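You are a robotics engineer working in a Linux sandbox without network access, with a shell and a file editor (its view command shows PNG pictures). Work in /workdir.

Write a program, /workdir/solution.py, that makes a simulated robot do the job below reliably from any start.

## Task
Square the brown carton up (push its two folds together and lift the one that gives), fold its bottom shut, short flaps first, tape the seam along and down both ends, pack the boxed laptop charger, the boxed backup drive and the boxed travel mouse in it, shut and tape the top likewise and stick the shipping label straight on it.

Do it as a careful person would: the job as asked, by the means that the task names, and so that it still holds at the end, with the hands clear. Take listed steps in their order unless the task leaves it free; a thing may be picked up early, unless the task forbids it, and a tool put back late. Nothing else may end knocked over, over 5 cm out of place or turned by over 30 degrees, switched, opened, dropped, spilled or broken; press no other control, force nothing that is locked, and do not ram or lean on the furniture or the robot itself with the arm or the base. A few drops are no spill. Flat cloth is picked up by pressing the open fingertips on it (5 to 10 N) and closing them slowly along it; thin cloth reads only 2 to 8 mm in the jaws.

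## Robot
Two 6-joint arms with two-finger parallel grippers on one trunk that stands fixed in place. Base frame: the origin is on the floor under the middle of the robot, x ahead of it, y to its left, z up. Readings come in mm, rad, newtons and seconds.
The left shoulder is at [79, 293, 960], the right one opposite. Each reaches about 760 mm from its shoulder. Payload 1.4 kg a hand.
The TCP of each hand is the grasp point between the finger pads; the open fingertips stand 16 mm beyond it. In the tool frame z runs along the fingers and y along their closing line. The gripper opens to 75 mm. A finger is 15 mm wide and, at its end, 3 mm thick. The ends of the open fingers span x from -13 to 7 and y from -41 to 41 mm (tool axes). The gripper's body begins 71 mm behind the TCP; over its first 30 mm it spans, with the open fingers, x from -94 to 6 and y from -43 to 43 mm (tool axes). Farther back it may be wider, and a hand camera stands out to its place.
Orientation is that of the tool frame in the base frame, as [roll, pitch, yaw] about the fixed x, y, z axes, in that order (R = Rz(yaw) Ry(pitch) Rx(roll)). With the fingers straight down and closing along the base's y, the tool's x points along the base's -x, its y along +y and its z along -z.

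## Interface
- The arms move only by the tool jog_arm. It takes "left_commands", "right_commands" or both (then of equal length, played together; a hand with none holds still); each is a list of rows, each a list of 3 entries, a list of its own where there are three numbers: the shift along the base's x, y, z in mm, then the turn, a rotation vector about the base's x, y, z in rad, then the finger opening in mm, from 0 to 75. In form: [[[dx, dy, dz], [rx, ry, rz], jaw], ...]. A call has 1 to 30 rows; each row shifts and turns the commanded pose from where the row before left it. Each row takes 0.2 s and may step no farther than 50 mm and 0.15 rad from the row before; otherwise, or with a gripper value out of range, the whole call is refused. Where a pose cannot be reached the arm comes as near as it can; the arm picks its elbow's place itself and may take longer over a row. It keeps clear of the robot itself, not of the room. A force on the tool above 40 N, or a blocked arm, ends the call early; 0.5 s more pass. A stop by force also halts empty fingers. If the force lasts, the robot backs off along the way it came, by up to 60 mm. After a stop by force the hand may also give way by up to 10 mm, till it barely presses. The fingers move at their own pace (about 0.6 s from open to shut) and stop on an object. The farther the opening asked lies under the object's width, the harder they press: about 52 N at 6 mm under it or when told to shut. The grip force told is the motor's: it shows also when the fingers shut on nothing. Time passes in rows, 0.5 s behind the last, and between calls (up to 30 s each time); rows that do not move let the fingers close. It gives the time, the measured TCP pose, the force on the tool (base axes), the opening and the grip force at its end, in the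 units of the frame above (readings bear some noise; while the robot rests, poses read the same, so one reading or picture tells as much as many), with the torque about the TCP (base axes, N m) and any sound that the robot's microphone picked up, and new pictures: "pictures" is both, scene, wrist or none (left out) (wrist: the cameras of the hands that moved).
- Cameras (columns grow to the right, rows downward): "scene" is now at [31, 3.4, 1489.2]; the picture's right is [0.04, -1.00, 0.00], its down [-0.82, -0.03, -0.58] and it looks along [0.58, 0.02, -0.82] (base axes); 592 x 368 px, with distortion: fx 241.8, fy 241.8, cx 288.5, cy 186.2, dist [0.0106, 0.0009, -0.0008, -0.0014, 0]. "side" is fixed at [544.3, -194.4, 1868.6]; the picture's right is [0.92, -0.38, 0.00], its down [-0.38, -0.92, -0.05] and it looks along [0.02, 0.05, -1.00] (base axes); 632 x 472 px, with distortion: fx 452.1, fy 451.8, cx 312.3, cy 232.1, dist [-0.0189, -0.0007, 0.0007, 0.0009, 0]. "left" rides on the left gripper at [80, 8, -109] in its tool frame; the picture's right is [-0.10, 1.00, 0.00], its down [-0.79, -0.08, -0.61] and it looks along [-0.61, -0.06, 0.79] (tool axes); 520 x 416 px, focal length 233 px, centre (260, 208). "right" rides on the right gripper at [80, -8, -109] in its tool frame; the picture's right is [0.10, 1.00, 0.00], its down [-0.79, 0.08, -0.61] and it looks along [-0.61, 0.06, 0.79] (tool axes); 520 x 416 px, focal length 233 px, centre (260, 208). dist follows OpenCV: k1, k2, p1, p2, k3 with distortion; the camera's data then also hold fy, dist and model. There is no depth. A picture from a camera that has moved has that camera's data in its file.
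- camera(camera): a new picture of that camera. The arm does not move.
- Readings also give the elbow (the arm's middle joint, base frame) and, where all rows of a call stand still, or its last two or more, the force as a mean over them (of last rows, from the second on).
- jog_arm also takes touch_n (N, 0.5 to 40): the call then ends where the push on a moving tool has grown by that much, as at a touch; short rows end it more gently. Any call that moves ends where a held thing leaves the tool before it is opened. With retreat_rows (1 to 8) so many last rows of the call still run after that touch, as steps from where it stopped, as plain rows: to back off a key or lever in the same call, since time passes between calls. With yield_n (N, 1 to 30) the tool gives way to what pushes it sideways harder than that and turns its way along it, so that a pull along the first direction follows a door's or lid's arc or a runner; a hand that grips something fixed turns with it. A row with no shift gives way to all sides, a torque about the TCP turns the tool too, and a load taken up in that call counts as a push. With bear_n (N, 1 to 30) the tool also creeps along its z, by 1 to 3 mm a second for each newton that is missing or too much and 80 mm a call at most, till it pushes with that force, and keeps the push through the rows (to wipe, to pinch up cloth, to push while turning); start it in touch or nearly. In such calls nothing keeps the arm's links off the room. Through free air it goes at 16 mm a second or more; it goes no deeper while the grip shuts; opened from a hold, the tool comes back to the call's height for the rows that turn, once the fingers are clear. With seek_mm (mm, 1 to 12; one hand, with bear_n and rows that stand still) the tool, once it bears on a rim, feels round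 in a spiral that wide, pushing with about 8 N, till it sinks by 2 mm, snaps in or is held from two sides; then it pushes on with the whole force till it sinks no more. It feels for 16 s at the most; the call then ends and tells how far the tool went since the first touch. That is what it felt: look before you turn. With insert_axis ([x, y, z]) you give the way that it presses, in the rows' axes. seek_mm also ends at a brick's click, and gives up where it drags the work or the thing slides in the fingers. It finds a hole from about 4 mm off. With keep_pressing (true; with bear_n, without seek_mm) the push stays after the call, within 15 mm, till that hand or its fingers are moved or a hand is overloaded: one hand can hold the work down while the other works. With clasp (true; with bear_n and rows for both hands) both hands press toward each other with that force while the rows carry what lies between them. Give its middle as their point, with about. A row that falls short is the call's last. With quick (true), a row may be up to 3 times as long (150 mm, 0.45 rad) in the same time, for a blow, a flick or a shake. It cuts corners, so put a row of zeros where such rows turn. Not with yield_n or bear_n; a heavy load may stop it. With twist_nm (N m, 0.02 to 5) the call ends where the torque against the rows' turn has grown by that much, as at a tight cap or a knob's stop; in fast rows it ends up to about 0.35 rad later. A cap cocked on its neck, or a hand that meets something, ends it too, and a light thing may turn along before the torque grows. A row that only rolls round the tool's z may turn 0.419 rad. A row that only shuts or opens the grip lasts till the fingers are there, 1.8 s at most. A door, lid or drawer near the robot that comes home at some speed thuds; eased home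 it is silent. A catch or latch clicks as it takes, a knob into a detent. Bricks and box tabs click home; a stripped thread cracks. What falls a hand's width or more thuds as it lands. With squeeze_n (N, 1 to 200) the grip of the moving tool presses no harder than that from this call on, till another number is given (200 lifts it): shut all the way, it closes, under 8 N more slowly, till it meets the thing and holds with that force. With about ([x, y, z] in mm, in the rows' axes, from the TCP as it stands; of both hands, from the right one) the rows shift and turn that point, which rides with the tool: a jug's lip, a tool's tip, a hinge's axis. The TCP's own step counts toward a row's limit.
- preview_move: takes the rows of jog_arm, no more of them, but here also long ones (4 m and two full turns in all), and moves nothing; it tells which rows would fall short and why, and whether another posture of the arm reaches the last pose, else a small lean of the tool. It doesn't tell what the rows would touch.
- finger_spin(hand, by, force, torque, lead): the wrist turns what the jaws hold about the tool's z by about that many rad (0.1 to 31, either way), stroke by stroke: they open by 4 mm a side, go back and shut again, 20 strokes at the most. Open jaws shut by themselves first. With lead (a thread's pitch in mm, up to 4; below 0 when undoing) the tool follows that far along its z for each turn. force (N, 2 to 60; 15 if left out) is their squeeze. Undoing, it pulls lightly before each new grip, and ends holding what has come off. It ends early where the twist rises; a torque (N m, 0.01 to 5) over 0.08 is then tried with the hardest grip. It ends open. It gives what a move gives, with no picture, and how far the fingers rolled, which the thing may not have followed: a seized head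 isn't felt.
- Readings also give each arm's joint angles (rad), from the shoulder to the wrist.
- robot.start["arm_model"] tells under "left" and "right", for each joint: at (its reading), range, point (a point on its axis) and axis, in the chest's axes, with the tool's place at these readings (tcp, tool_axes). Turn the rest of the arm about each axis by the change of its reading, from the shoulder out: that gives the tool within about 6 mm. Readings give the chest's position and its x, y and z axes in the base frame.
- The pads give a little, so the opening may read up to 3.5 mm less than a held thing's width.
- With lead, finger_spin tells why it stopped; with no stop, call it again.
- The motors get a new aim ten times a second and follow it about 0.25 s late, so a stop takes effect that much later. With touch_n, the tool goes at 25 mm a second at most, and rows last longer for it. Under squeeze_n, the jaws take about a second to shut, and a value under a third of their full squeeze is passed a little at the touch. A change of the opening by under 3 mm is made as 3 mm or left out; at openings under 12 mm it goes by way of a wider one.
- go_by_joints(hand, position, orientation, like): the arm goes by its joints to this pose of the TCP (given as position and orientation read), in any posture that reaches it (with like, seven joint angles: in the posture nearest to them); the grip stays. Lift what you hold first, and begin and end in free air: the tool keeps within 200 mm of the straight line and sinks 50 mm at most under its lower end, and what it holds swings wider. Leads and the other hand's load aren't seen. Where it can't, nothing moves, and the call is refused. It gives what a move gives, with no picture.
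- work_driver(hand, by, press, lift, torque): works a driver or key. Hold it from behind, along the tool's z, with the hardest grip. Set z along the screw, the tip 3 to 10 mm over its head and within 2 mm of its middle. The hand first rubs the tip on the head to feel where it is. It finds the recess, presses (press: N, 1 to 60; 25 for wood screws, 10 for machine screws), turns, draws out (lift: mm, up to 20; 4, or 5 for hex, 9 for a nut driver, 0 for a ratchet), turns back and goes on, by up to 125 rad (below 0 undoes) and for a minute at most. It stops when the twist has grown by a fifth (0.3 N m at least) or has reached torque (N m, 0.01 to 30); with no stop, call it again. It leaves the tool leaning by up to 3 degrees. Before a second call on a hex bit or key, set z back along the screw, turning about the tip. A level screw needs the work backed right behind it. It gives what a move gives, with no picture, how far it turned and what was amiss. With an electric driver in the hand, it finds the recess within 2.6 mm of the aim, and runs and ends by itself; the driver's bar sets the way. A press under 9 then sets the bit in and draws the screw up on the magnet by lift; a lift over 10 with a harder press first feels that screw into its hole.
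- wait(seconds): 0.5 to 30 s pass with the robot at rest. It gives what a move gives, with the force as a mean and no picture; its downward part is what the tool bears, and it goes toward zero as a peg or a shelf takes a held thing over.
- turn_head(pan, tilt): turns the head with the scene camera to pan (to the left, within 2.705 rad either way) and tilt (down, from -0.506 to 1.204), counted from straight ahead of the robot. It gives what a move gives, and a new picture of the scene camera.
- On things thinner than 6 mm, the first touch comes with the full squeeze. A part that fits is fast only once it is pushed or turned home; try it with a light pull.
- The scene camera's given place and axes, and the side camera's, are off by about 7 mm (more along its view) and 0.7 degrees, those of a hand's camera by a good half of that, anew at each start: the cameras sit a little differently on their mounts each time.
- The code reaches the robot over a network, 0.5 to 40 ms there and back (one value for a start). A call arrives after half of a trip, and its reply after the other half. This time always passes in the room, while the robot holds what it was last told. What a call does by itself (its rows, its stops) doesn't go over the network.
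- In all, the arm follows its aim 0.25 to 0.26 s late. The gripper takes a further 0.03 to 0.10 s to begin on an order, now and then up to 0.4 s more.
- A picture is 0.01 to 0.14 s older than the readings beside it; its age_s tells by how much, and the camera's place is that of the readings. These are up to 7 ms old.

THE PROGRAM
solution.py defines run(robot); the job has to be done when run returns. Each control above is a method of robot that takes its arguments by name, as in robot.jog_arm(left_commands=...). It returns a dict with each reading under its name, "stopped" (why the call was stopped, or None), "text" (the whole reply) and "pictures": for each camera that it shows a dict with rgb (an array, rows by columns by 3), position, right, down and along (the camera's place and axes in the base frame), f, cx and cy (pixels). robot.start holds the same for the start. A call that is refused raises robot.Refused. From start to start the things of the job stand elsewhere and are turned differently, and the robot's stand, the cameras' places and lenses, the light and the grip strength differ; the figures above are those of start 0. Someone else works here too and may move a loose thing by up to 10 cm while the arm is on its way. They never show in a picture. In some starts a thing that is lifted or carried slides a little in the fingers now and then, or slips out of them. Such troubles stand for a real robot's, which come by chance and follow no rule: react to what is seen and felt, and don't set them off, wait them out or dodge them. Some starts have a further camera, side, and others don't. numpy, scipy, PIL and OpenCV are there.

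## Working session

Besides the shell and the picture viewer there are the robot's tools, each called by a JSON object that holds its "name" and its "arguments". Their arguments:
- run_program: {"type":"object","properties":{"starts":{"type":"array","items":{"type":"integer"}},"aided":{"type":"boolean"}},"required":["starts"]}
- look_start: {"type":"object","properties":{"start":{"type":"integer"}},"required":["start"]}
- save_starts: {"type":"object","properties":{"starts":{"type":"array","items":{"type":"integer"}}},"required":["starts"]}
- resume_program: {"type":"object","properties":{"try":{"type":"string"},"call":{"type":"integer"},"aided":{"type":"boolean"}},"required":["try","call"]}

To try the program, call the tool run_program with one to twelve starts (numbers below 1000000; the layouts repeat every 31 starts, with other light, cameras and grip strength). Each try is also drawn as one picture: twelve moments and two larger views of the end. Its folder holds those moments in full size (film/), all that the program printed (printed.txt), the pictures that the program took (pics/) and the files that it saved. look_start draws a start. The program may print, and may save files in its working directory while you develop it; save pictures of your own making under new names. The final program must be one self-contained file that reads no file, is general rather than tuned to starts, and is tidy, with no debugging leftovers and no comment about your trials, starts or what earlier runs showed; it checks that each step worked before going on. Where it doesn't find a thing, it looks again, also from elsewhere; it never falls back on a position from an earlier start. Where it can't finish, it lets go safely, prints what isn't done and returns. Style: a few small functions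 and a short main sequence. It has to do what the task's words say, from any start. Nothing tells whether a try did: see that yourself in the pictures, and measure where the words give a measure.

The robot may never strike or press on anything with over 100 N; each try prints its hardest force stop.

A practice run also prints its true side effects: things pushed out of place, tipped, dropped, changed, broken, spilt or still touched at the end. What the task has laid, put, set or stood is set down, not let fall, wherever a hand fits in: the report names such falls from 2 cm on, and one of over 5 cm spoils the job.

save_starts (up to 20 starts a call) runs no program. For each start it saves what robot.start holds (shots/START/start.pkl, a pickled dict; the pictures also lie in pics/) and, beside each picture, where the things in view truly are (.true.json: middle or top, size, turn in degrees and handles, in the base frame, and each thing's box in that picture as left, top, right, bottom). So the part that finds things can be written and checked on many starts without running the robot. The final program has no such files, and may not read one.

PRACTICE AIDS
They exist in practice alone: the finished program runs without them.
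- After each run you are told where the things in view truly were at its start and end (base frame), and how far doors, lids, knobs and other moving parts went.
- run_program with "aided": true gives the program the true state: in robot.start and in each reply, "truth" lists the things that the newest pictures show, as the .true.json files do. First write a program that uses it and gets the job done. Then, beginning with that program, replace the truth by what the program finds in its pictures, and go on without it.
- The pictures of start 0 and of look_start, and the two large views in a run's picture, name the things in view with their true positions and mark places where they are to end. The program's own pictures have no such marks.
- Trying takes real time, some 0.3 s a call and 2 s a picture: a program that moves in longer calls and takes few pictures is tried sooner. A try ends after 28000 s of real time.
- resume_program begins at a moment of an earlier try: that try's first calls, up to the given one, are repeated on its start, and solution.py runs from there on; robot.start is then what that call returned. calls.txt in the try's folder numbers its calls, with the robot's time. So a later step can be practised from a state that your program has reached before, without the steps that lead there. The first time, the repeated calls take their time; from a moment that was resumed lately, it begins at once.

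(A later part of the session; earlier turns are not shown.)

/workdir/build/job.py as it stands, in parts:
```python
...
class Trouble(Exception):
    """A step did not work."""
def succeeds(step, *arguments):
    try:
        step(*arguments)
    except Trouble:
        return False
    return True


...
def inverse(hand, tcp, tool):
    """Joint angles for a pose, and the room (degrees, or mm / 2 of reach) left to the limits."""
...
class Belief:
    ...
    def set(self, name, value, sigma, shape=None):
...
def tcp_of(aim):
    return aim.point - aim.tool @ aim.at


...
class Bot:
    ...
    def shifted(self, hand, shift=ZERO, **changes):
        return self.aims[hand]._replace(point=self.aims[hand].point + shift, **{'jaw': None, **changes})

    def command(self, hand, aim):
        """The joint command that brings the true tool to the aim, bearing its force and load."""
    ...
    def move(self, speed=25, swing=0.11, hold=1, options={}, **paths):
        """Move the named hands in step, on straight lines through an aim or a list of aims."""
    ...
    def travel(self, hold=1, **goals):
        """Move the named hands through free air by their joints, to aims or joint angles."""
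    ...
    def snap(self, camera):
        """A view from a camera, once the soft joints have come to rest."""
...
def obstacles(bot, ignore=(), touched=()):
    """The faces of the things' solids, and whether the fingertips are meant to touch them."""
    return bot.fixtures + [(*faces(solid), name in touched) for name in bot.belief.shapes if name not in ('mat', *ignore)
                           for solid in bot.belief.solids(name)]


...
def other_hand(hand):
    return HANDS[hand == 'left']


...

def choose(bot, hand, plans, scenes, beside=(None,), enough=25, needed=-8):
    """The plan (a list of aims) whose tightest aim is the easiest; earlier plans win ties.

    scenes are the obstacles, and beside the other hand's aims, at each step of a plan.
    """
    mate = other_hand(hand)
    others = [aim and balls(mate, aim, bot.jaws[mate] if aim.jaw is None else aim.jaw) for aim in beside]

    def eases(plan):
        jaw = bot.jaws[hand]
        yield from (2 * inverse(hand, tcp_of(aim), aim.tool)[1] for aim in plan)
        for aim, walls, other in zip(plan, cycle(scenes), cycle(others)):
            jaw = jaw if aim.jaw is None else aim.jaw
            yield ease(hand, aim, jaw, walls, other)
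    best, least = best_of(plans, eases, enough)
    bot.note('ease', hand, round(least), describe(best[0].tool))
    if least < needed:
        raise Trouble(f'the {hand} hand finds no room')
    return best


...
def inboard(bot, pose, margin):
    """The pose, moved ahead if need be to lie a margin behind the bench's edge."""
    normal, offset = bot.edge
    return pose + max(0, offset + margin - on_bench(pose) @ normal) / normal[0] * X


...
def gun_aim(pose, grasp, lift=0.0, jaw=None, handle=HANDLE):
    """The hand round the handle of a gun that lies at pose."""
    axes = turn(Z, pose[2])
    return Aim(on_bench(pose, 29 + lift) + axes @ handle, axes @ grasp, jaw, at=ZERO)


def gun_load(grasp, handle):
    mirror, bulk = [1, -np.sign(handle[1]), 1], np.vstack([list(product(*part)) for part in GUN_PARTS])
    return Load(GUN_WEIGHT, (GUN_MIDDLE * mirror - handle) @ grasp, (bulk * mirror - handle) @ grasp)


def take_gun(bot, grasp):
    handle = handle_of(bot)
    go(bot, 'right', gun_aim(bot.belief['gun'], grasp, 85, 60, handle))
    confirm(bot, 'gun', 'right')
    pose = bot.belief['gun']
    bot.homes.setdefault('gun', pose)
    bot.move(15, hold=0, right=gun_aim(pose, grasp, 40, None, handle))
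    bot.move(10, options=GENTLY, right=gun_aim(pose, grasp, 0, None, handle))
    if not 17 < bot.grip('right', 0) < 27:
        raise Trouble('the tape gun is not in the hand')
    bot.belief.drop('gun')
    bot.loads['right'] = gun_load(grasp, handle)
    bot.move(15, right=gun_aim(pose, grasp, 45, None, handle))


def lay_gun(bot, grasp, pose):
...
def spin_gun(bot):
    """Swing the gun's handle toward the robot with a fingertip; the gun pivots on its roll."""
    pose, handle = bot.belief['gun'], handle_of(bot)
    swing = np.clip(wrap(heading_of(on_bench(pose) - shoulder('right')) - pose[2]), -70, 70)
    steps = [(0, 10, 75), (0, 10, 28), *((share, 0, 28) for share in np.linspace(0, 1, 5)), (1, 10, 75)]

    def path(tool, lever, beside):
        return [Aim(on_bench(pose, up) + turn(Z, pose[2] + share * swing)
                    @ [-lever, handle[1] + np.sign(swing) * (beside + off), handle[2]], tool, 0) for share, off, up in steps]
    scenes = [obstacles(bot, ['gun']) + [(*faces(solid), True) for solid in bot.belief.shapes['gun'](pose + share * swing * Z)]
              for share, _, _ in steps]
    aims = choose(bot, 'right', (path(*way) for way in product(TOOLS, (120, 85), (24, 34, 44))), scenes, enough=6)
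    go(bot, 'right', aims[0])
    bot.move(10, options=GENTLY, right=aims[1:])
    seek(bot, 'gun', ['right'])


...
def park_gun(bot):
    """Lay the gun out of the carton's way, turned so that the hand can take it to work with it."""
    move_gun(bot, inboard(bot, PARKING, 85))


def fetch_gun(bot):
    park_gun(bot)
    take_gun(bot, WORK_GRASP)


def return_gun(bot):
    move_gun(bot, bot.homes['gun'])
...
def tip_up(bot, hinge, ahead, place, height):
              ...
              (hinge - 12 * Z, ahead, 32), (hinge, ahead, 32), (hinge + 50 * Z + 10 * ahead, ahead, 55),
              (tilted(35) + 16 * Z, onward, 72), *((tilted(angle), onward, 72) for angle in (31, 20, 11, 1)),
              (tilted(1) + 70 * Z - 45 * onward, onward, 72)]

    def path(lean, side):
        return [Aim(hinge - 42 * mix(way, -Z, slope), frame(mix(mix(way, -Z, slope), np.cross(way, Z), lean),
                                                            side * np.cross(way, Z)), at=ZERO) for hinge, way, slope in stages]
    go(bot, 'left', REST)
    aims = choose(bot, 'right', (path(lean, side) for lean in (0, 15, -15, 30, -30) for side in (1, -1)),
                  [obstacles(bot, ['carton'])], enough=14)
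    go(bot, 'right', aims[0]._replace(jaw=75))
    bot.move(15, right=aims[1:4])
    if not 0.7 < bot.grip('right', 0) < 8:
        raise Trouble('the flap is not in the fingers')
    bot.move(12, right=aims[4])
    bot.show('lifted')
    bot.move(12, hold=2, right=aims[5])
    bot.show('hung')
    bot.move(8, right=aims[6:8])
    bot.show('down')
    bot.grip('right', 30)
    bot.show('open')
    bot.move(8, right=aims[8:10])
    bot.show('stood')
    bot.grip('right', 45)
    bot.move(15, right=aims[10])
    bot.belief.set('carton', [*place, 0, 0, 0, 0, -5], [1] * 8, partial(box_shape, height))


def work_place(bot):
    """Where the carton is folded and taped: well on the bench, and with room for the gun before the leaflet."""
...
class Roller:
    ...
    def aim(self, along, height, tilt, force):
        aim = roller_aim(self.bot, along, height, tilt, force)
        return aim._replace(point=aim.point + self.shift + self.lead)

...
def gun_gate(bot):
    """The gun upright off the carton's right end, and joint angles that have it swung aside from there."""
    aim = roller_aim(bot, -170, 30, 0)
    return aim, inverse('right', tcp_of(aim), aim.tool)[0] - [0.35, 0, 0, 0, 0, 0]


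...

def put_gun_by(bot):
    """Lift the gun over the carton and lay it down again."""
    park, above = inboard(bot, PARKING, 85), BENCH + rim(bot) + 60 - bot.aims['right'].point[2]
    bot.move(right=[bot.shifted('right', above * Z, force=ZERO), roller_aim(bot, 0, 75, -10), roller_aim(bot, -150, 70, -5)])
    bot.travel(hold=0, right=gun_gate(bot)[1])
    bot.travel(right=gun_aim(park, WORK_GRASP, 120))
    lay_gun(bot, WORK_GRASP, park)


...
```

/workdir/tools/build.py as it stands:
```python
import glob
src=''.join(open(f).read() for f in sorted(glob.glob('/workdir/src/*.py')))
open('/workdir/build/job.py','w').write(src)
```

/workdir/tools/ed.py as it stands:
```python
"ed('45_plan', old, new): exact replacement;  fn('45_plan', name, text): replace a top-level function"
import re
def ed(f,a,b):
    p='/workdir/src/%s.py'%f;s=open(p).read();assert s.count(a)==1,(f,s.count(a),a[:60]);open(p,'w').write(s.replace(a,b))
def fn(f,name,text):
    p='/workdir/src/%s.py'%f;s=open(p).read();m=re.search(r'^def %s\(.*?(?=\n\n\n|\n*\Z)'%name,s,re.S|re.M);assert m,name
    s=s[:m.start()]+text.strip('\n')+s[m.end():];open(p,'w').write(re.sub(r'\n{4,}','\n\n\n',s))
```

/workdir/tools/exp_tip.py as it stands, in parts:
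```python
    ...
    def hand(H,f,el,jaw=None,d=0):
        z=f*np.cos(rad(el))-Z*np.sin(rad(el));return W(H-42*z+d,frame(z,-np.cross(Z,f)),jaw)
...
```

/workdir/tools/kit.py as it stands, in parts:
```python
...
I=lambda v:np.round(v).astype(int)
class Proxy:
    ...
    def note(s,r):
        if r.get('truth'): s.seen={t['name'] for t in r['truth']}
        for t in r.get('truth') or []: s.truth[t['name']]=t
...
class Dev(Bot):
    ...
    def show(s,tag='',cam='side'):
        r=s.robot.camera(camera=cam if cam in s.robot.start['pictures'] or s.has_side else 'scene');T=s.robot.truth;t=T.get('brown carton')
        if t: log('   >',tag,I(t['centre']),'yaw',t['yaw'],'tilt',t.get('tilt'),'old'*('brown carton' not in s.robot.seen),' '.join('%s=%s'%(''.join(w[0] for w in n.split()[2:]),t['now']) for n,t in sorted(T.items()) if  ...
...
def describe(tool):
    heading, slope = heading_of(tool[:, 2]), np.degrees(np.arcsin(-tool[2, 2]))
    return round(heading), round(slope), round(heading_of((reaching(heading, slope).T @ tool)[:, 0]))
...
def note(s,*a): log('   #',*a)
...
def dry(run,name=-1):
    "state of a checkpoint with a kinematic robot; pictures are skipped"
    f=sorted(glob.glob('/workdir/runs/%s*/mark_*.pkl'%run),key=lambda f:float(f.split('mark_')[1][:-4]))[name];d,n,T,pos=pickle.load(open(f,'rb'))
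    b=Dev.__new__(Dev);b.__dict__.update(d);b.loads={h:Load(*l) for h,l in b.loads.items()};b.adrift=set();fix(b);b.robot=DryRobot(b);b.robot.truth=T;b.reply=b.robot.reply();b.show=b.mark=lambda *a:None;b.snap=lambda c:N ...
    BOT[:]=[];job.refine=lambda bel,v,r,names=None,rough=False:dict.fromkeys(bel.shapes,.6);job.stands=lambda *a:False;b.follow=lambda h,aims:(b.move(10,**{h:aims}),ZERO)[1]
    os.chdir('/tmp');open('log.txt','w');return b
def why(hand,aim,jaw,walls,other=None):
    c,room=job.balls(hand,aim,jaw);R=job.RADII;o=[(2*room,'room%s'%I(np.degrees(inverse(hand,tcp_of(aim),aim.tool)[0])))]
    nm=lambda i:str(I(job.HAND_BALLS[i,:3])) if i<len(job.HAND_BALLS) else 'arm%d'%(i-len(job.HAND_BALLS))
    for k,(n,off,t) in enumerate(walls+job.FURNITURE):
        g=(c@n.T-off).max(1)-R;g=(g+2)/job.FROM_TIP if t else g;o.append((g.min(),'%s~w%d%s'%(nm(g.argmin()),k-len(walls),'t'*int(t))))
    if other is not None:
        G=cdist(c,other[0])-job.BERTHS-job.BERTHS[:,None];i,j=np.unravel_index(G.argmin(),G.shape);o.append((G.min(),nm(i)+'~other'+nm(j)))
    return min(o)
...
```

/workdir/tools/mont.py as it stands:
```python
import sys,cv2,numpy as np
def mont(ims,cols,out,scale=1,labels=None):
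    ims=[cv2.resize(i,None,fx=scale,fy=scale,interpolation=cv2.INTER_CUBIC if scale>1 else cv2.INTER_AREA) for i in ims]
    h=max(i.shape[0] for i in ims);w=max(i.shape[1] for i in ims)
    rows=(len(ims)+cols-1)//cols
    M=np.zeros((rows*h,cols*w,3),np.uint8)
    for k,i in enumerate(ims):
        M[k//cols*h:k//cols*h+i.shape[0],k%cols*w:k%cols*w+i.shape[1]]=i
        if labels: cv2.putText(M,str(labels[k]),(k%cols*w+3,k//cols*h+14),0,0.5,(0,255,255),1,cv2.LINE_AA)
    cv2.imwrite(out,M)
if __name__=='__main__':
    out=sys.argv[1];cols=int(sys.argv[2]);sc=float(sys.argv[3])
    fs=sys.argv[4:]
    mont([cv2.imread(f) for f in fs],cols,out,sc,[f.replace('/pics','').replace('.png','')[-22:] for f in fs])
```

```bash
cd /workdir && cat > /tmp/d1.py <<'EOF'
import sys; sys.path.insert(0,'/workdir/tools')
from kit import *
for run in ('146_start56','146_start57','146_start61','146_start58'):
    b=dry(run,1)
    old=job.choose
    def choose(bot,hand,plans,scenes,beside=(None,),enough=25,needed=0):
        plans=list(plans)
        if traceback.extract_stack()[-2].name=='tip_up':
            for p in plans:
                es=[why(hand,a,bot.jaws[hand],scenes[0]) for a in p]; k=int(np.argmin([e[0] for e in es]))
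                if es[k][0]>-25: print(run,describe(p[0].tool),k,'%.0f %s'%es[k])
            raise Trouble('x')
        return old(bot,hand,plans,scenes,beside,enough,-99)
    job.choose=choose
    succeeds(job.stand_tube,b); job.choose=old
    print(job.work_place(b))
EOF
python3 /tmp/d1.py
```

```text
146_start56 (-8, 35, -90) 5 1 room[  14   15   81   68   82 -117]
146_start56 (-26, 34, -100) 5 14 room[  20   10   91   57   97 -111]
146_start56 (10, 34, -80) 5 -15 room[   7   24   67   83   68 -126]
146_start56 (-43, 30, -109) 5 23 room[  26    8   99   47  114 -107]
[ 479.8 -170.   132. ]
146_start57 (-6, 35, -90) 5 3 room[  14   11   86   67   82 -117]
146_start57 (-6, 35, 90) 0 -19 room[ 48 -41 159  22 131 127]
146_start57 (-24, 34, -100) 5 16 room[  21    6   95   56   98 -110]
146_start57 (13, 34, -80) 5 -15 room[   8   19   73   81   68 -125]
146_start57 (13, 34, 100) 10 -19 room[ 5 54 24 97 67 52]
146_start57 (-41, 30, -109) 5 26 room[  28    5  103   47  115 -105]
[ 462. -170.  132.]
146_start61 (-1, 35, -90) 5 3 room[  14   11   86   67   82 -117]
146_start61 (-1, 35, 90) 0 -8 room[ 47 -52 162  27 127 122]
146_start61 (-19, 34, -100) 5 16 room[  21    6   95   56   98 -110]
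146_start61 (17, 34, -80) 5 -15 room[   8   19   73   81   68 -125]
146_start61 (17, 34, 100) 10 -19 room[ 5 54 24 97 67 52]
146_start61 (-36, 30, -109) 1 18 [  3  20 -71]~w2
[ 462. -170.  132.]
146_start58 (-7, 35, -90) 5 3 room[  14   11   86   67   82 -117]
146_start58 (-25, 34, -100) 5 16 room[  21    6   95   56   98 -110]
146_start58 (11, 34, -80) 5 -15 room[   8   19   73   81   68 -125]
146_start58 (11, 34, 100) 10 -19 room[ 5 54 24 97 67 52]
146_start58 (-42, 30, -109) 5 26 room[  28    5  103   47  115 -105]
[ 462. -170.  132.]
```

```bash
cd /workdir && python3 - <<'EOF'
import sys; sys.path.insert(0,'tools')
from ed import *
ed('62_square',"""    bot.show('lifted')
""","")
ed('62_square',"""    bot.show('hung')
""","")
ed('62_square',"""    bot.show('down')
""","")
ed('62_square',"""    bot.show('open')
""","")
ed('62_square',"""    bot.show('stood')
""","")
ed('62_square',"for lean in (0, 15, -15, 30, -30) for side in (1, -1)),\n                  [obstacles(bot, ['carton'])], enough=14)","for lean in (0, 15, -15) for side in (1, -1)),\n                  [obstacles(bot, ['carton'])], enough=12)")
EOF
sed -n 1,140p src/20_sight.py; cat src/30_things.py
```

```text
# ---------------------------------------------------------------- estimating from pictures

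Solid = namedtuple('Solid', 'colour corners')
ARM_SIGMA = np.r_[[0.009] * 3, [0.035] * 3, 8, 4, 3, [4] * 3, [0.006] * 3]
HEAD_SIGMA = np.r_[[7] * 3, [0.012] * 3]
JITTER = np.r_[[0.0022] * 3, [0.0042] * 3]


class Belief:
    """All that is estimated (arm errors, camera mounts, things), as one Gaussian in named blocks."""

    def __init__(self):
        self.mean, self.cov, self.slots, self.shapes = np.zeros(0), np.zeros((0, 0)), {}, {}

    def __getitem__(self, name):
        return self.mean[self.slots[name]]

    def set(self, name, value, sigma, shape=None):
        self.drop(name)
        self.slots[name] = len(self.mean) + np.arange(len(sigma))
        self.mean = np.r_[self.mean, np.broadcast_to(value, len(sigma))]
        self.cov = np.pad(self.cov, (0, len(sigma)))
        self.loosen(name, sigma)
        if shape:
            self.shapes[name] = shape

    def loosen(self, name, sigma):
        self.cov[self.slots[name], self.slots[name]] += np.square(sigma)

    def drop(self, name):
        self.shapes.pop(name, None)
        gone = self.slots.pop(name, None)
        if gone is not None:
            self.mean = np.delete(self.mean, gone)
            self.cov = np.delete(np.delete(self.cov, gone, 0), gone, 1)
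            self.slots = {k: v - len(gone) * (v[0] > gone[0]) for k, v in self.slots.items()}

    def solids(self, name):
        return self.shapes[name](self[name])


class View:
    """A picture, its colour classes, and where its camera is believed to be."""

    def __init__(self, camera, picture, joints=None, mount=None):
        self.camera, self.joints, self.mount = camera, joints, mount
        self.rgb = cv2.GaussianBlur(np.asarray(picture['rgb'], np.float32), (0, 0), 0.8)
        self.focal = np.array([picture['f'], picture.get('fy', picture['f'])])
        self.centre = np.array([picture['cx'], picture['cy']])
        self.dist = picture.get('dist', np.zeros(5))
        self.told = camera_pose(picture)
        self.eye, self.axes = self.told
        self.masks, self.unhidden = {}, np.ones(self.rgb.shape[:2], bool)

    def place(self, belief, jitter=0.0):
        """Put the camera where it is believed; returns how it moves with its block and jitter."""
        block = belief[self.camera]
        if self.joints is None:
            self.eye, self.axes = self.told[0] + block[:3], rot(block[3:]) @ self.told[1]
            return np.eye(6), np.zeros((6, 6))
        points, tool, axes = true_arm(self.camera, self.joints + jitter, block)
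        self.eye = points[-1] + tool @ (self.mount[0] + block[9:12])
        self.axes = tool @ rot(block[12:]) @ self.mount[1]
        by_joint = np.vstack([np.cross(axes, self.eye - points[:6]).T, axes.T])
        return np.hstack([by_joint, np.eye(6, 3), np.kron(np.eye(2), tool)]), by_joint

    def project(self, points):
        local = (points - self.eye) @ self.axes
        xy = local[..., :2] / np.maximum(local[..., 2:], 1.0)
        k1, k2, p1, p2, k3 = self.dist
        r2 = np.minimum(np.square(xy).sum(-1, keepdims=True), 4)
        skew = np.array([p2, p1])
        xy = xy * (1 + r2 * (k1 + r2 * (k2 + r2 * k3)) + 2 * (xy @ skew)[..., None]) + r2 * skew
        return self.centre + self.focal * xy

    def sample(self, image, points):
        return read_at(image, self.project(points))

    def hide(self, centres, radii):
        """Leave out what some balls cover."""
        covered, depths = np.zeros(self.unhidden.shape, np.uint8), (centres - self.eye) @ self.axes[:, 2]
        for pixel, radius, depth in zip(self.project(centres), radii, depths):
            if depth > radius + 20:
                cv2.circle(covered, tuple(pixel.round().astype(int).tolist()), int(self.focal[0] * radius / depth + 2), 1, -1)
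        self.unhidden &= covered == 0

    def bench_colour(self):
        ground = self.sample(self.rgb, bench_grid(0, 10)[25:60, 25:125]).reshape(-1, 3)
        ground = ground[ground.min(1) > 40]
        low, high = np.percentile(ground.min(1), [75, 92])
        return np.median(ground[(ground.min(1) >= low) & (ground.min(1) <= high)], 0)

    def classify(self, bench_colour):
        """Sort the pixels by their colour relative to that of the bench top."""
        logs = np.log((self.rgb + 4) / (bench_colour + 4))
        red, blue, light = logs[..., 0] - logs[..., 1], logs[..., 2] - logs[..., 1], logs.mean(2)
        off_mat, off_roll = np.hypot(red + 0.385, blue + 0.07), red - 0.13 + 0.53 * blue
        masks = dict(
            mat=(off_mat < 0.08) & (light > -1.4),
            bench=(abs(red) < 0.09) & (abs(blue) < 0.12) & (light > -0.6),
            card=(np.hypot(red - 0.17, blue + 0.21) < 0.08) & (light > -1.8),
            blue=(blue > 0.2) & (red < -0.09),
            green=(red < -0.14) & (abs(blue - 0.39 * red - 0.07) < 0.09) & (off_mat > 0.06),
            orange=(red > 0.15) & (blue < -0.6 * red) & (off_roll > np.interp(blue, [-0.34, -0.3, 0], [-0.15, 0.02, -0.13]))
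            & ((red > 0.25) | (blue > -0.33)),
            red=(red > 0.55) & (blue > -0.25),
            dark=(light < -0.8) & (abs(red + 0.03) < 0.15) & (blue > -0.11) & (blue < 0.21),
            steel=(abs(red) < 0.1) & (blue > np.interp(light, [-0.7, -0.4], [-0.08, 0.035])),
            white=(light > -0.3) & (abs(red + 0.04) < 0.06) & (blue > 0.045))
        masks['orange'] |= (red > 0.09) & (light > -0.03) & (blue > -0.25) & (blue < 0.06)
        for colour in ('blue', 'green', 'orange'):
            masks[colour] = binary_fill_holes(masks[colour])
        masks['open'] = self.unhidden
        if self.joints is not None:
            blobs = cv2.connectedComponents(masks['dark'].astype(np.uint8))[1]
            hand = (blobs == np.bincount(blobs[-60:].ravel(), masks['dark'][-60:].ravel()).argmax())
            masks['open'] = self.unhidden & (cv2.dilate(hand.astype(np.uint8), np.ones((5, 5))) == 0)
        self.masks = {name: (mask & masks['open']).astype(np.float32) for name, mask in masks.items()}

    def beside(self, colour):
        """What may lie next to the outline of a solid of this colour."""
        if colour in ('mat', 'white'):
            return self.masks['bench' if colour == 'mat' else 'dark']
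        return self.masks['open'] * (1 - self.masks[colour]) * (1 - self.masks['dark'])


def camera_pose(picture):
    u, _, vt = np.linalg.svd(np.column_stack([picture[k] for k in ('right', 'down', 'along')]))
    return np.array(picture['position'], float), u @ vt


def read_at(image, pixels):
    return cv2.remap(image, pixels.astype(np.float32), None, cv2.INTER_LINEAR)


def bench_grid(height, step):
    x, y = np.meshgrid(np.arange(100, 850, step), np.arange(-850, 550, step), indexing='ij')
    return np.dstack([x, y, np.full(x.shape, BENCH + height)])


# ---------------------------------------------------------------- the things' shapes

ITEMS = {'charger': ('blue', 120, 55, 34), 'drive': ('green', 100, 52, 24), 'mouse': ('orange', 95, 56, 36)}
LONG, SHORT, FLAP, BOARD = 210.0, 150.0, 76.0, 3.5
WALL = 91.0
UPSIDE_DOWN, UPRIGHT = WALL + FLAP, WALL + BOARD


def placed(pose):
    """Origin on the bench and the two level axes of a pose [x, y, turn, ...]."""
    return on_bench(pose), level(pose[2]), level(pose[2] + 90)


def mat_shape(pose):
    origin, u, v = placed(pose)
    return [slab('mat', origin, 179.7 * u, 179.7 * v, 0.1 * Z)]


def leaflet_space(belief, back):
    """Where the leaflet leans on its stand, just behind the mat and the flat carton."""
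    mat, side = on_bench(belief['mat']), np.cross(Z, back)
    foot = 32 + max(((solid.corners - mat) @ back).max() for name in ('mat', 'carton') for solid in belief.solids(name))
    return slab('white', mat + (foot + 58) * back - 20 * side, 58 * back, 230 * side, 275 * Z + 90 * back)


def item_shape(name, pose):
    colour, length, width, height = ITEMS[name]
    origin, u, v = placed(pose)
    return [slab(colour, origin, (length - 0.7) / 2 * u, (width - 0.7) / 2 * v, (height - 0.5) * Z)]


def creases(pose):
    """The four creases of the lying carton [x, y, turn, opening]: the low fold first, the high third."""
    origin, u, _ = placed(pose)
    low, up = origin - LONG / 2 * u + BOARD * Z, SHORT * mix(u, Z, pose[3])
    return [low, low + LONG * u, low + LONG * u + up, low + up]


def tube_shape(pose):
    """The carton lying on a long wall; its bottom flaps point toward -v."""
    v, corners, solids = placed(pose)[2], creases(pose), []
    for k, (a, b) in enumerate(zip(corners, corners[1:] + corners[:1])):
        along, half = unit(b - a), WALL / 2 - 4 * (k % 2)
        skin = BOARD * np.cross(v, along)
        solids.append(slab('card', (a + b) / 2, (b - a) / 2, half * v, skin))
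        solids.append(slab('card', (a + b) / 2, (b - a) / 2 - 3 * along, (half + FLAP) * v, skin))
    return solids


def flat_shape(pose):
    return tube_shape([*pose[:3], 2])


def hinges(rim, pose):
    """Middle, half length and inward direction of the upper hinges of the standing carton.

    The pose is [x, y, turn, skew, then the four flaps' angles]; turn is the heading of its
    left end, and the hinges come in the order left, right, near, far.
    """
    middle, along, across = on_bench(pose, rim), level(pose[2]), level(pose[2] - 90 + pose[3])
    ends = [(middle + side * (LONG + BOARD) / 2 * along - 4 * Z, SHORT / 2 * across, side * np.cross(across, Z))
            for side in (1, -1)]
    return ends + [(middle - side * (SHORT + BOARD) / 2 * across, LONG / 2 * along, side * np.cross(along, Z))
                   for side in (1, -1)]


def box_shape(rim, pose):
    solids = []
    for (middle, half, inward), angle in zip(hinges(rim, pose), pose[4:]):
        drop, flap = (middle[2] - BENCH) / 2 * Z, FLAP / 2 * mix(Z, inward, angle)
        skin = BOARD * mix(-inward, Z, angle)
        solids.append(slab('card', middle - drop + BOARD / 2 * inward, half, drop, -BOARD * inward))
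        solids.append(slab('card', middle + flap - skin / 2, half - 3 * unit(half), flap, skin))
    return solids


def gun_shape(pose):
    """The tape gun on its side, about the roll's middle; u runs from the handle to the roller."""
    origin, u, v = placed(pose)
    ring = np.array([mix(u, v, angle) for angle in range(0, 360, 20)])
    return [prism('orange', origin + 4 * Z + 54 * ring, 50 * Z), prism('red', origin + 53 * Z + 38.3 * ring, 2 * Z),
            slab('red', origin - 127 * u - 26.5 * v + 14 * Z, 64 * u, 10.5 * v, 30 * Z)]


def overturned_shape(pose):
    """The tape gun on its other side, with its steel plate up."""
    origin, u, v = placed(pose)
    u, up = mix(u, Z, 4), mix(Z, -u, 4)
    ring = np.array([mix(u, v, angle) for angle in range(0, 360, 20)])
    plate = np.array([[-80, -12], [27, -14], [104, 56], [94, 64], [-80, 44]]) @ [u, v]
    return [prism('orange', origin + 4 * up + 54 * ring, 50 * up), prism('steel', origin + 56 * up + plate, 2 * up),
            slab('red', origin - 127 * u + 26.5 * v + 14 * up, 64 * u, 10.5 * v, 30 * up)]


def feeder_shape(pose):
    """The label feeder and the label on it, about the label's middle; u runs across the label."""
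    origin, u, v = placed(pose)
    return [slab('dark', origin + 26 * v, 60 * u, 59 * v, 74 * Z),
            slab('white', origin + 75 * Z, 38.5 * u, 57.5 * v, 0.1 * Z)]
```

```bash
cd /workdir && tools/seg 146_start60 "MARK 9" FAILED 210 | tail -62
```

```text
MARK 9 fold the long top flaps call 792 t 1303.2
go:935 1309 r [351 -686 855] e [-3 -1 1] [-1 0 1] F [-1 2 0] g60 
 # confirm gun 0.71 [427.9 -605.9 32.9] [430. -605. 30.]
 # fit confirm gun 0.74 [427.8 -606.1 32.1] 
take_gun:1171 1313 r [349 -683 811] e [-3 2 2] [0 1 1] F [0 -1 0] g60 
take_gun:1172 1315 r [349 -684 771] e [-3 0 2] [0 0 1] F [0 0 1] g60 
take_gun:1173 1317 r [350 -686 771] e [-3 -1 2] [0 0 0] F [-1 2 1] g22 
take_gun:1177 1318 r [350 -685 809] e [-2 0 -5] [0 1 0] F [0 -1 -5] g22 
bring_gun:1907 1320 r [348 -683 885] e [-4 2 -4] [0 0 0] F [0 1 -5] g22 
bring_gun:1909 1327 r [579 -501 1067] e [-1 -2 -5] [1 1 -1] F [1 -2 -4] g22 
 ~ heard: thud
 TROUBLE stopped in row 5 (right hand): the held thing left the tool; the commanded pose is now the measured [] [array([619, -367, 1084])]
 # RETRY gun stopped in row 5 (right hand): the held thing left the tool; the commanded pose is now the measured one
go:935 1332 r [442 -300 1339] e [3 0 2] [0 0 0] F [0 -1 1] g0 
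 # ease right 25 (18, 55, 0)
go:935 1338 r [487 -414 962] e [3 -4 3] [0 -1 -1] F [0 0 1] g74 
go:935 1342 r [441 -300 1332] e [2 0 -6] [-1 1 0] F [0 0 -1] g74 
 # find gun [605. -375. 162.] 0.51 0
 # fit seek gun 0.80 [603.8 -374.3 160.5] 
 # ease right -98 (160, 90, 0)
 # ease right 6 (-40, 50, 60)
go:935 1349 r [709 -335 819] e [2 1 4] [0 0 1] F [0 1 0] g0 
spin_gun:1210 1358 r [675 -459 809] e [0 -1 -6] [0 0 0] F [1 0 -2] g0 
go:935 1363 r [441 -301 1341] e [1 -2 3] [1 -1 -1] F [0 0 -2] g0 
 # ease right 25 (17, 55, 0)
go:935 1368 r [471 -418 960] e [1 -2 2] [-1 0 -1] F [0 0 1] g75 
go:935 1372 r [441 -299 1332] e [2 1 -6] [0 1 0] F [0 0 -2] g75 
 # find gun [590. -405. 114.] 0.53 0
 # fit seek gun 0.84 [590.5 -407.5 116.6] 
 # ease right -80 (117, 90, 0)
 # ease right 6 (-40, 60, 90)
go:935 1379 r [688 -447 809] e [-4 5 -6] [0 1 1] F [1 0 0] g0 
 TROUBLE stopped in row 9 (right hand): the force on the tool changed by as much as was asked; the commanded [] [array([713, -461, 809])]
 # RETRY gun stopped in row 9 (right hand): the force on the tool changed by as much as was asked; the commanded pose now lies on the row's line, as far along as the tool got
succeeds:31 1385 r [708 -461 802] e [-5 0 -6] [0 1 0] F [0 0 0] g15 
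succeeds:31 1387 r [677 -443 851] e [-7 -1 -16] [0 2 0] F [3 0 -1] g15 
go:935 1392 r [430 -301 1318] e [-9 -1 -19] [0 0 -2] F [1 -2 1] g15 
 # ANCHOR right [-9.5 -1.1 -19.5]
 # ease right 25 (14, 55, 0)
go:935 1398 r [454 -441 960] e [0 -1 1] [-1 0 -1] F [0 -1 0] g75 
go:935 1403 r [439 -298 1335] e [0 1 -3] [0 1 0] F [-1 -1 -1] g75 
 # find gun [590. -410. 114.] 0.53 0
 # fit seek gun 0.85 [592.9 -411.8 115.2] 
 # ease right -83 (115, 90, 0)
 # ease right 6 (-40, 60, 90)
go:935 1410 r [685 -457 819] e [-8 2 4] [0 0 1] F [0 1 1] g0 
 TROUBLE stopped in row 9 (right hand): the force on the tool changed by as much as was asked; the commanded [] [array([707, -465, 800])]
 # RETRY gun stopped in row 9 (right hand): the force on the tool changed by as much as was asked; the commanded pose now lies on the row's line, as far along as the tool got
succeeds:31 1415 r [708 -465 801] e [0 0 1] [0 0 0] F [-2 0 0] g15 
succeeds:31 1417 r [679 -445 853] e [-1 2 -6] [0 0 0] F [4 -1 0] g15 
go:935 1422 r [437 -305 1335] e [-3 -5 -2] [1 -1 -1] F [1 0 2] g15 
 # ease right 25 (13, 55, 0)
go:935 1428 r [455 -445 960] e [-1 -1 2] [-1 0 -1] F [0 0 1] g75 
go:935 1432 r [440 -301 1330] e [0 -1 -8] [-1 1 0] F [0 0 -1] g75 
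 # find gun [590. -415. 114.] 0.53 0
 # fit seek gun 0.85 [593. -415.6 114.3] 
 # ease right -84 (114, 90, 0)
 # ease right 6 (-40, 60, 90)
go:935 1439 r [688 -458 817] e [-5 6 2] [0 0 1] F [2 0 -1] g0 
 TROUBLE stopped in row 9 (right hand): the force on the tool changed by as much as was asked; the commanded [] [array([704, -470, 799])]
FAILED Trouble("stopped in row 9 (right hand): the force on the tool changed by as much as was asked; the commanded pose now lies on the row's line, as far a [('steps', 145), ('tape_seam', 1949), ('persist', 11
```

```bash
cd /workdir && ls runs/146_start60/pics | grep png | tail -12 | tr '\n' ' '; cd runs/146_start60/pics; python3 ../../../tools/mont.py /tmp/o.png 2 1.5 $(ls *right.png | tail -1) $(ls *scene.png | tail -1) $(ls *side.png | tail -1) $(ls *scene.png | tail -2 | head -1)
```

```text
833_side.png 837_scene.png 838_right.png 850_scene.png 853_right.png 860_scene.png 863_right.png 873_scene.png 876_right.png 885_scene.png 888_right.png 892_side.png 
```

View /tmp/o.png

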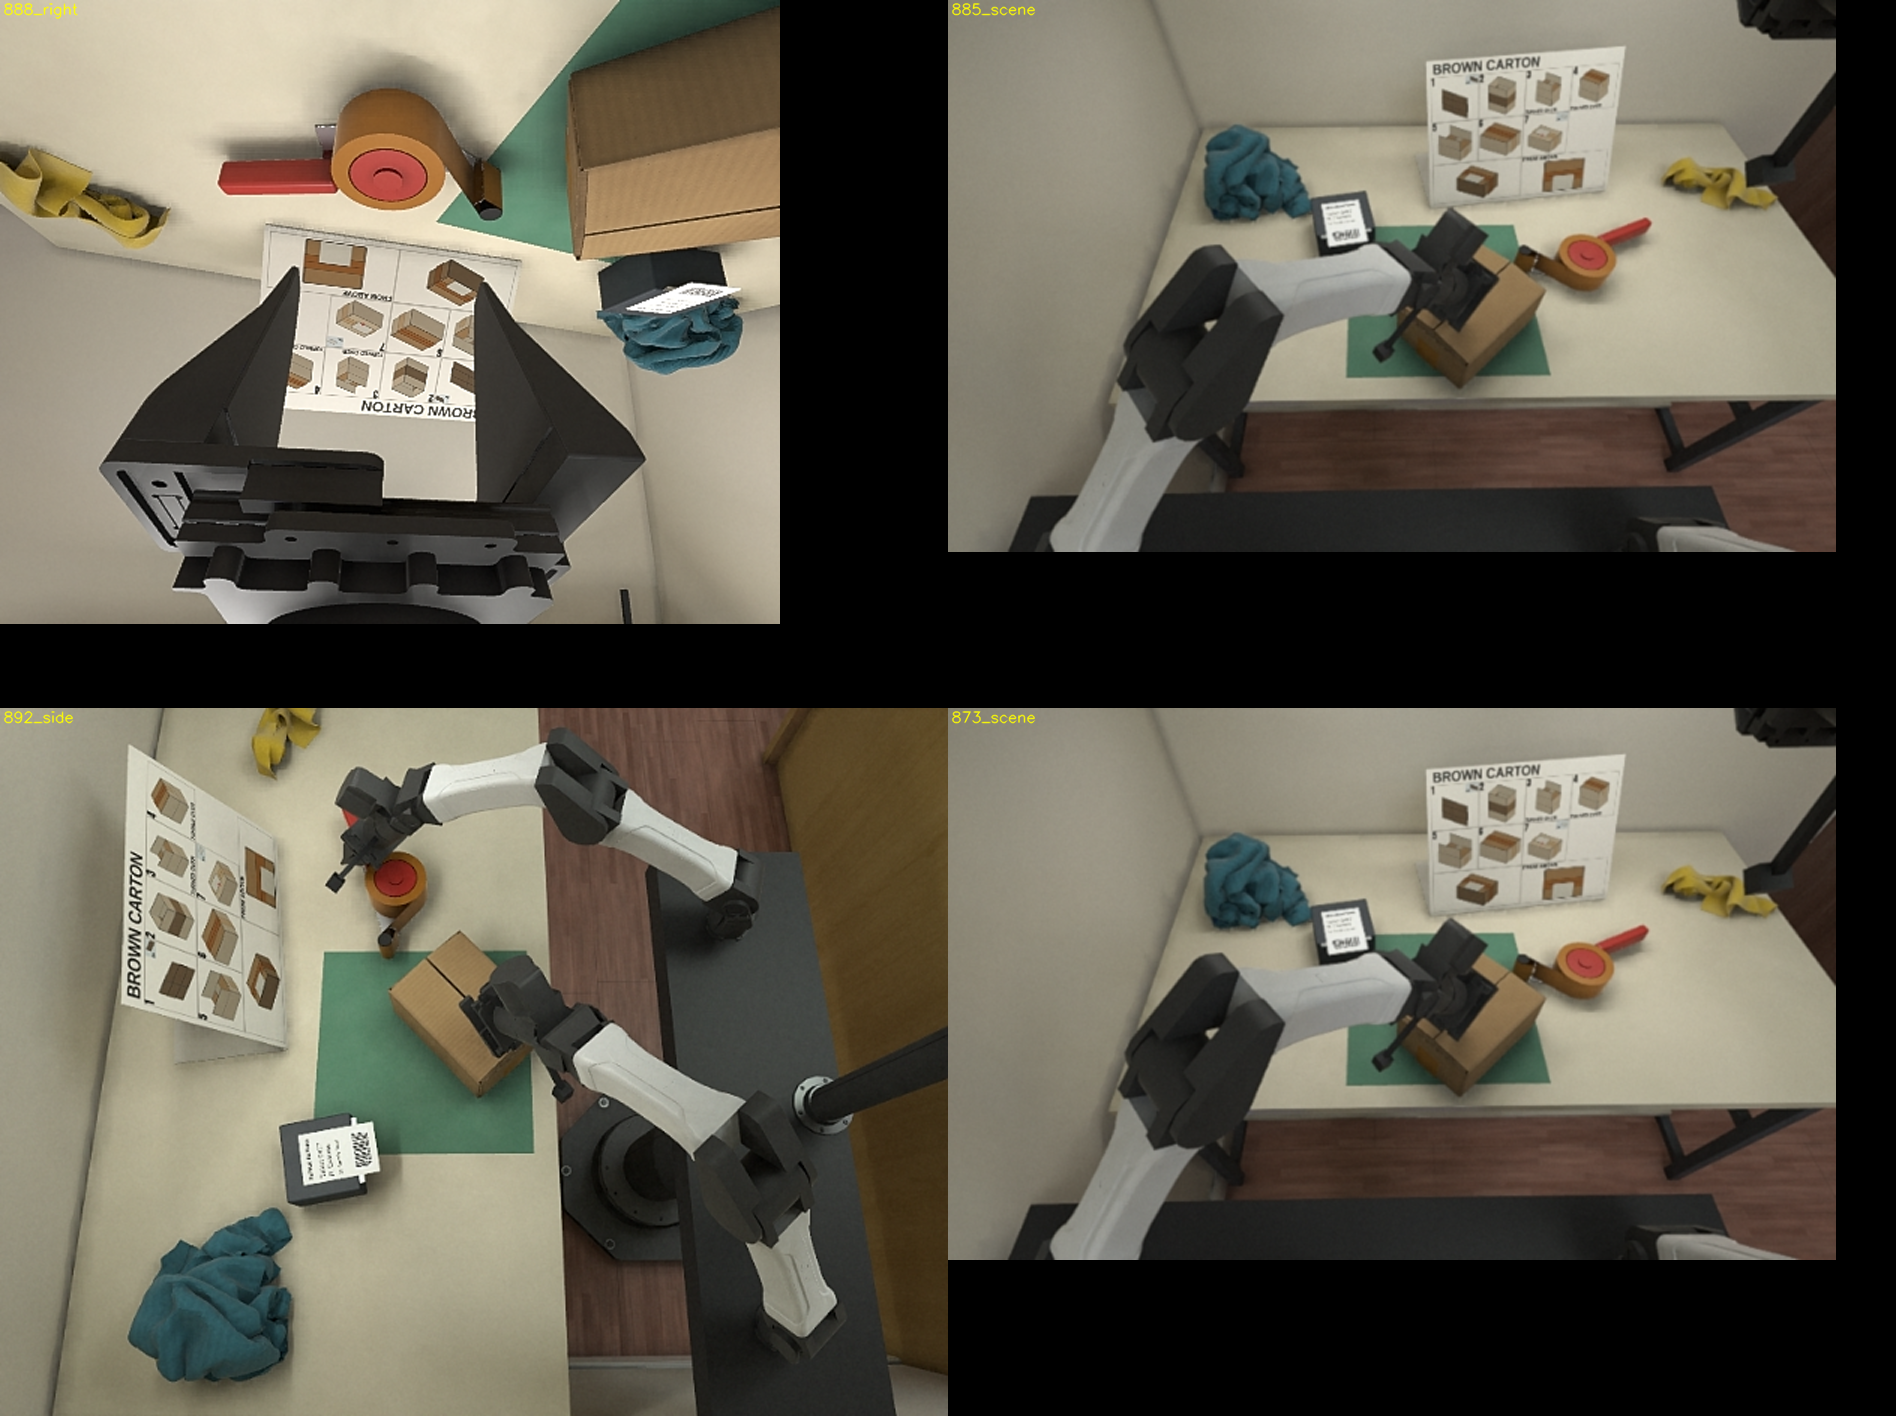

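```bash
cd /workdir && cat > /tmp/d2.py <<'EOF'
import sys; sys.path.insert(0,'/workdir/tools')
from kit import *
b=dry('146_start60',-1)
b.belief.set('gun',[590.5,-407.5,116.6],[1,1,1],gun_shape)
old=job.choose
def choose(bot,hand,plans,scenes,beside=(None,),enough=25,needed=0):
    p=old(bot,hand,plans,scenes,beside,enough,-99)
    for a,w in zip(p,scenes):
        print(I(a.point),describe(a.tool),I(np.degrees(inverse(hand,tcp_of(a),a.tool)[0])),'%.0f'%inverse(hand,tcp_of(a),a.tool)[1],'%.0f %s'%why(hand,a,0,w), I(np.degrees(bot.command(hand,a))))
    raise Trouble('x')
job.choose=choose
succeeds(job.spin_gun,b)
print(b.belief['right'])
EOF
python3 /tmp/d2.py; sed -n 876,884p runs/146_start60/calls.txt | cut -c1-250
```

```text
[ 692 -452  815] (-40, 60, 90) [-13  68  41  44 103 114] 4 9 room[-13  68  41  44 103 114] [-13  76  24  55 104 113]
[ 692 -452  768] (-40, 60, 90) [-13  71  45  37 103 114] 4 8 [-35  -9 -12]~w-1t [-13  81  25  50 104 113]
[ 683 -456  768] (-40, 60, 90) [-14  68  51  33 103 113] 5 8 [-35  -9 -12]~w-1t [-13  75  36  44 103 113]
[ 664 -482  768] (-40, 60, 90) [-17  64  59  29 101 110] 8 8 [-35  -9 -12]~w-1t [-16  70  48  37 102 110]
[ 638 -500  768] (-40, 60, 90) [-20  59  69  23 100 108] 10 8 [-35  -9 -12]~w-1t [-19  64  60  31 101 107]
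[ 608 -510  768] (-40, 60, 90) [-22  54  80  18  99 106] 12 8 [-35  -9 -12]~w-1t [-21  57  73  24 100 106]
[ 576 -511  768] (-40, 60, 90) [-24  48  91  12  98 104] 14 8 [-16  -9 -12]~w-1t [-23  51  85  18  99 104]
[ 583 -518  815] (-40, 60, 90) [-24  45  85  21  98 104] 14 28 room[-24  45  85  21  98 104] [-23  48  79  27  99 104]
[ -0.   -0.   -0.   -0.1  -0.    0.  -16.8   1.8  -0.5   0.7   0.6   0.   -0.    0.    0. ]
```

```bash
cd /workdir && python3 - <<'EOF'
import sys; sys.path.insert(0,'tools')
from ed import *
ed('45_plan','''def choose(bot, hand, plans, scenes, beside=(None,), enough=25, needed=-8):
    """The plan (a list of aims) whose tightest aim is the easiest; earlier plans win ties.

    scenes are the obstacles, and beside the other hand's aims, at each step of a plan.
    """
    mate = other_hand(hand)
''','''def choose(bot, hand, plans, scenes, beside=(None,), enough=25, needed=-8, spare=0):
    """The plan (a list of aims) whose tightest aim is the easiest; earlier plans win ties.

    scenes are the obstacles, and beside the other hand's aims, at each step of a plan. spare is reach kept in hand.
    """
    mate, farther = other_hand(hand), spare * X - bot.belief[hand][6:9]
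''')
ed('45_plan',"2 * inverse(hand, tcp_of(aim), aim.tool)[1] for aim in plan","2 * inverse(hand, tcp_of(aim) + farther, aim.tool)[1] for aim in plan")
ed('60_gun',"scenes, enough=6)","scenes, enough=6, spare=25)")
EOF
sed -i 's/def choose(bot,hand,plans,scenes,beside=(None,),enough=25,needed=0):/def choose(bot,hand,plans,scenes,beside=(None,),enough=25,needed=0,spare=0):/; s/old(bot,hand,plans,scenes,beside,enough,-99)/old(bot,hand,plans,scenes,beside,enough,-99,spare)/' tools/kit.py /tmp/d2.py
python3 tools/build.py; time python3 /tmp/d2.py
```

```text
[ 701 -447  815] (0, 40, -30) [-14  59  65   7  80 -39] 25 37 [  86    0 -124]~w-3t [-13  64  55  14  80 -39]
[ 701 -447  768] (0, 40, -30) [-14  64  66   0  80 -39] 27 8 [  3  20 -56]~w-3t [-13  69  57   8  80 -39]
[ 692 -452  768] (0, 40, -30) [-14  62  70  -2  79 -39] 30 4 [  3  13 -27]~w-1t [-14  67  61   6  80 -40]
[ 674 -480  768] (0, 40, -30) [-18  60  74  -3  76 -42] 35 1 [  3  13 -27]~w-1t [-17  64  66   4  77 -42]
[ 648 -502  768] (0, 40, -30) [-21  57  81  -6  74 -44] 43 1 [  3  13 -27]~w-1t [-20  60  74   0  75 -44]
[ 617 -515  768] (0, 40, -30) [-24  53  90 -10  72 -46] 55 1 [  3  13 -27]~w-1t [-23  56  84  -4  73 -46]
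[ 583 -518  768] (0, 40, -30) [-26  48 100 -15  70 -47] 68 1 [  3  13 -27]~w-1t [-25  50  94  -9  71 -47]
[ 591 -525  815] (0, 40, -30) [-26  43  95  -5  70 -48] 63 47 [  86    0 -124]~w-1t [-25  46  90   0  71 -48]
[ -0.   -0.   -0.   -0.1  -0.    0.  -16.8   1.8  -0.5   0.7   0.6   0.   -0.    0.    0. ]
real	0m2.503s
user	0m2.413s
sys	0m0.097s
```

```bash
cd /workdir && python3 - <<'EOF'
import sys; sys.path.insert(0,'tools')
from ed import *
ed('60_gun',"""    bot.loads['right'] = gun_load(grasp, handle)
    bot.move(15, right=gun_aim(pose, grasp, 45, None, handle))
""","""    bot.loads['right'] = gun_load(grasp, handle)
""")
ed('60_gun',"""    take_gun(bot, grasp)
    return grasp
""","""    grip_gun(bot, grasp)
    bot.move(15, right=bot.shifted('right', 45 * Z))
    return grasp
""")
ed('60_gun',"def take_gun(bot, grasp):","def grip_gun(bot, grasp):")
ed('60_gun',"""def fetch_gun(bot):
    park_gun(bot)
    take_gun(bot, WORK_GRASP)


""","")
fn('66_tape','bring_gun','''def hub_bounds(bot):
    """The corners of the box in which the right hand's camera sees the red hub of the gun that it holds."""
    pixels = np.argwhere(bot.snap('right').masks['red'][:100])
    return np.percentile(pixels, [0.5, 99.5], axis=0) if len(pixels) else np.zeros((2, 2))


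def bring_gun(bot, tolerances):
    """Stand the gun off the carton's right end; if it has slid in the fingers by then, lay it down again."""
    park_gun(bot)
    grip_gun(bot, WORK_GRASP)
    hub = hub_bounds(bot)
    bot.move(15, right=bot.shifted('right', 120 * Z))
    gate, aside = gun_gate(bot)
    bot.travel(hold=0, right=aside)
    bot.travel(right=gate)
    bot.note('hub', hub.ravel(), (hub_bounds(bot) - hub).ravel())
    if abs(hub_bounds(bot) - hub).max() > next(tolerances):
        put_gun_by(bot)
        raise Trouble('the tape gun slides in the fingers')
''')
fn('66_tape','put_gun_by','''def put_gun_by(bot, way=()):
    """Take the gun along some way to the carton's right end, swing it aside and lay it down."""
    park = inboard(bot, PARKING, 85)
    bot.move(right=[bot.shifted('right', force=ZERO), *way])
    bot.travel(hold=0, right=gun_gate(bot)[1])
    bot.travel(right=gun_aim(park, WORK_GRASP, 120))
    lay_gun(bot, WORK_GRASP, park)
''')
EOF
grep -n "take_gun\|fetch_gun" src/*.py tools/*.py | head; cat tools/ed.py
```

```text
tools/g14.py:20:        f=sys._getframe(1);b.robot.gap={'take_gun':22,'pick_item':54}.get(f.f_code.co_name,2.5) if jaw==0 else 2.5
"ed('45_plan', old, new): exact replacement;  fn('45_plan', name, text): replace a top-level function"
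import re
def ed(f,a,b):
    p='/workdir/src/%s.py'%f;s=open(p).read();assert s.count(a)==1,(f,s.count(a),a[:60]);open(p,'w').write(s.replace(a,b))
def fn(f,name,text):
    p='/workdir/src/%s.py'%f;s=open(p).read();m=re.search(r'^def %s\(.*?(?=\n\n\n|\n*\Z)'%name,s,re.S|re.M);assert m,name
    s=s[:m.start()]+text.strip('\n')+s[m.end():];open(p,'w').write(re.sub(r'\n{4,}','\n\n\n',s))
```

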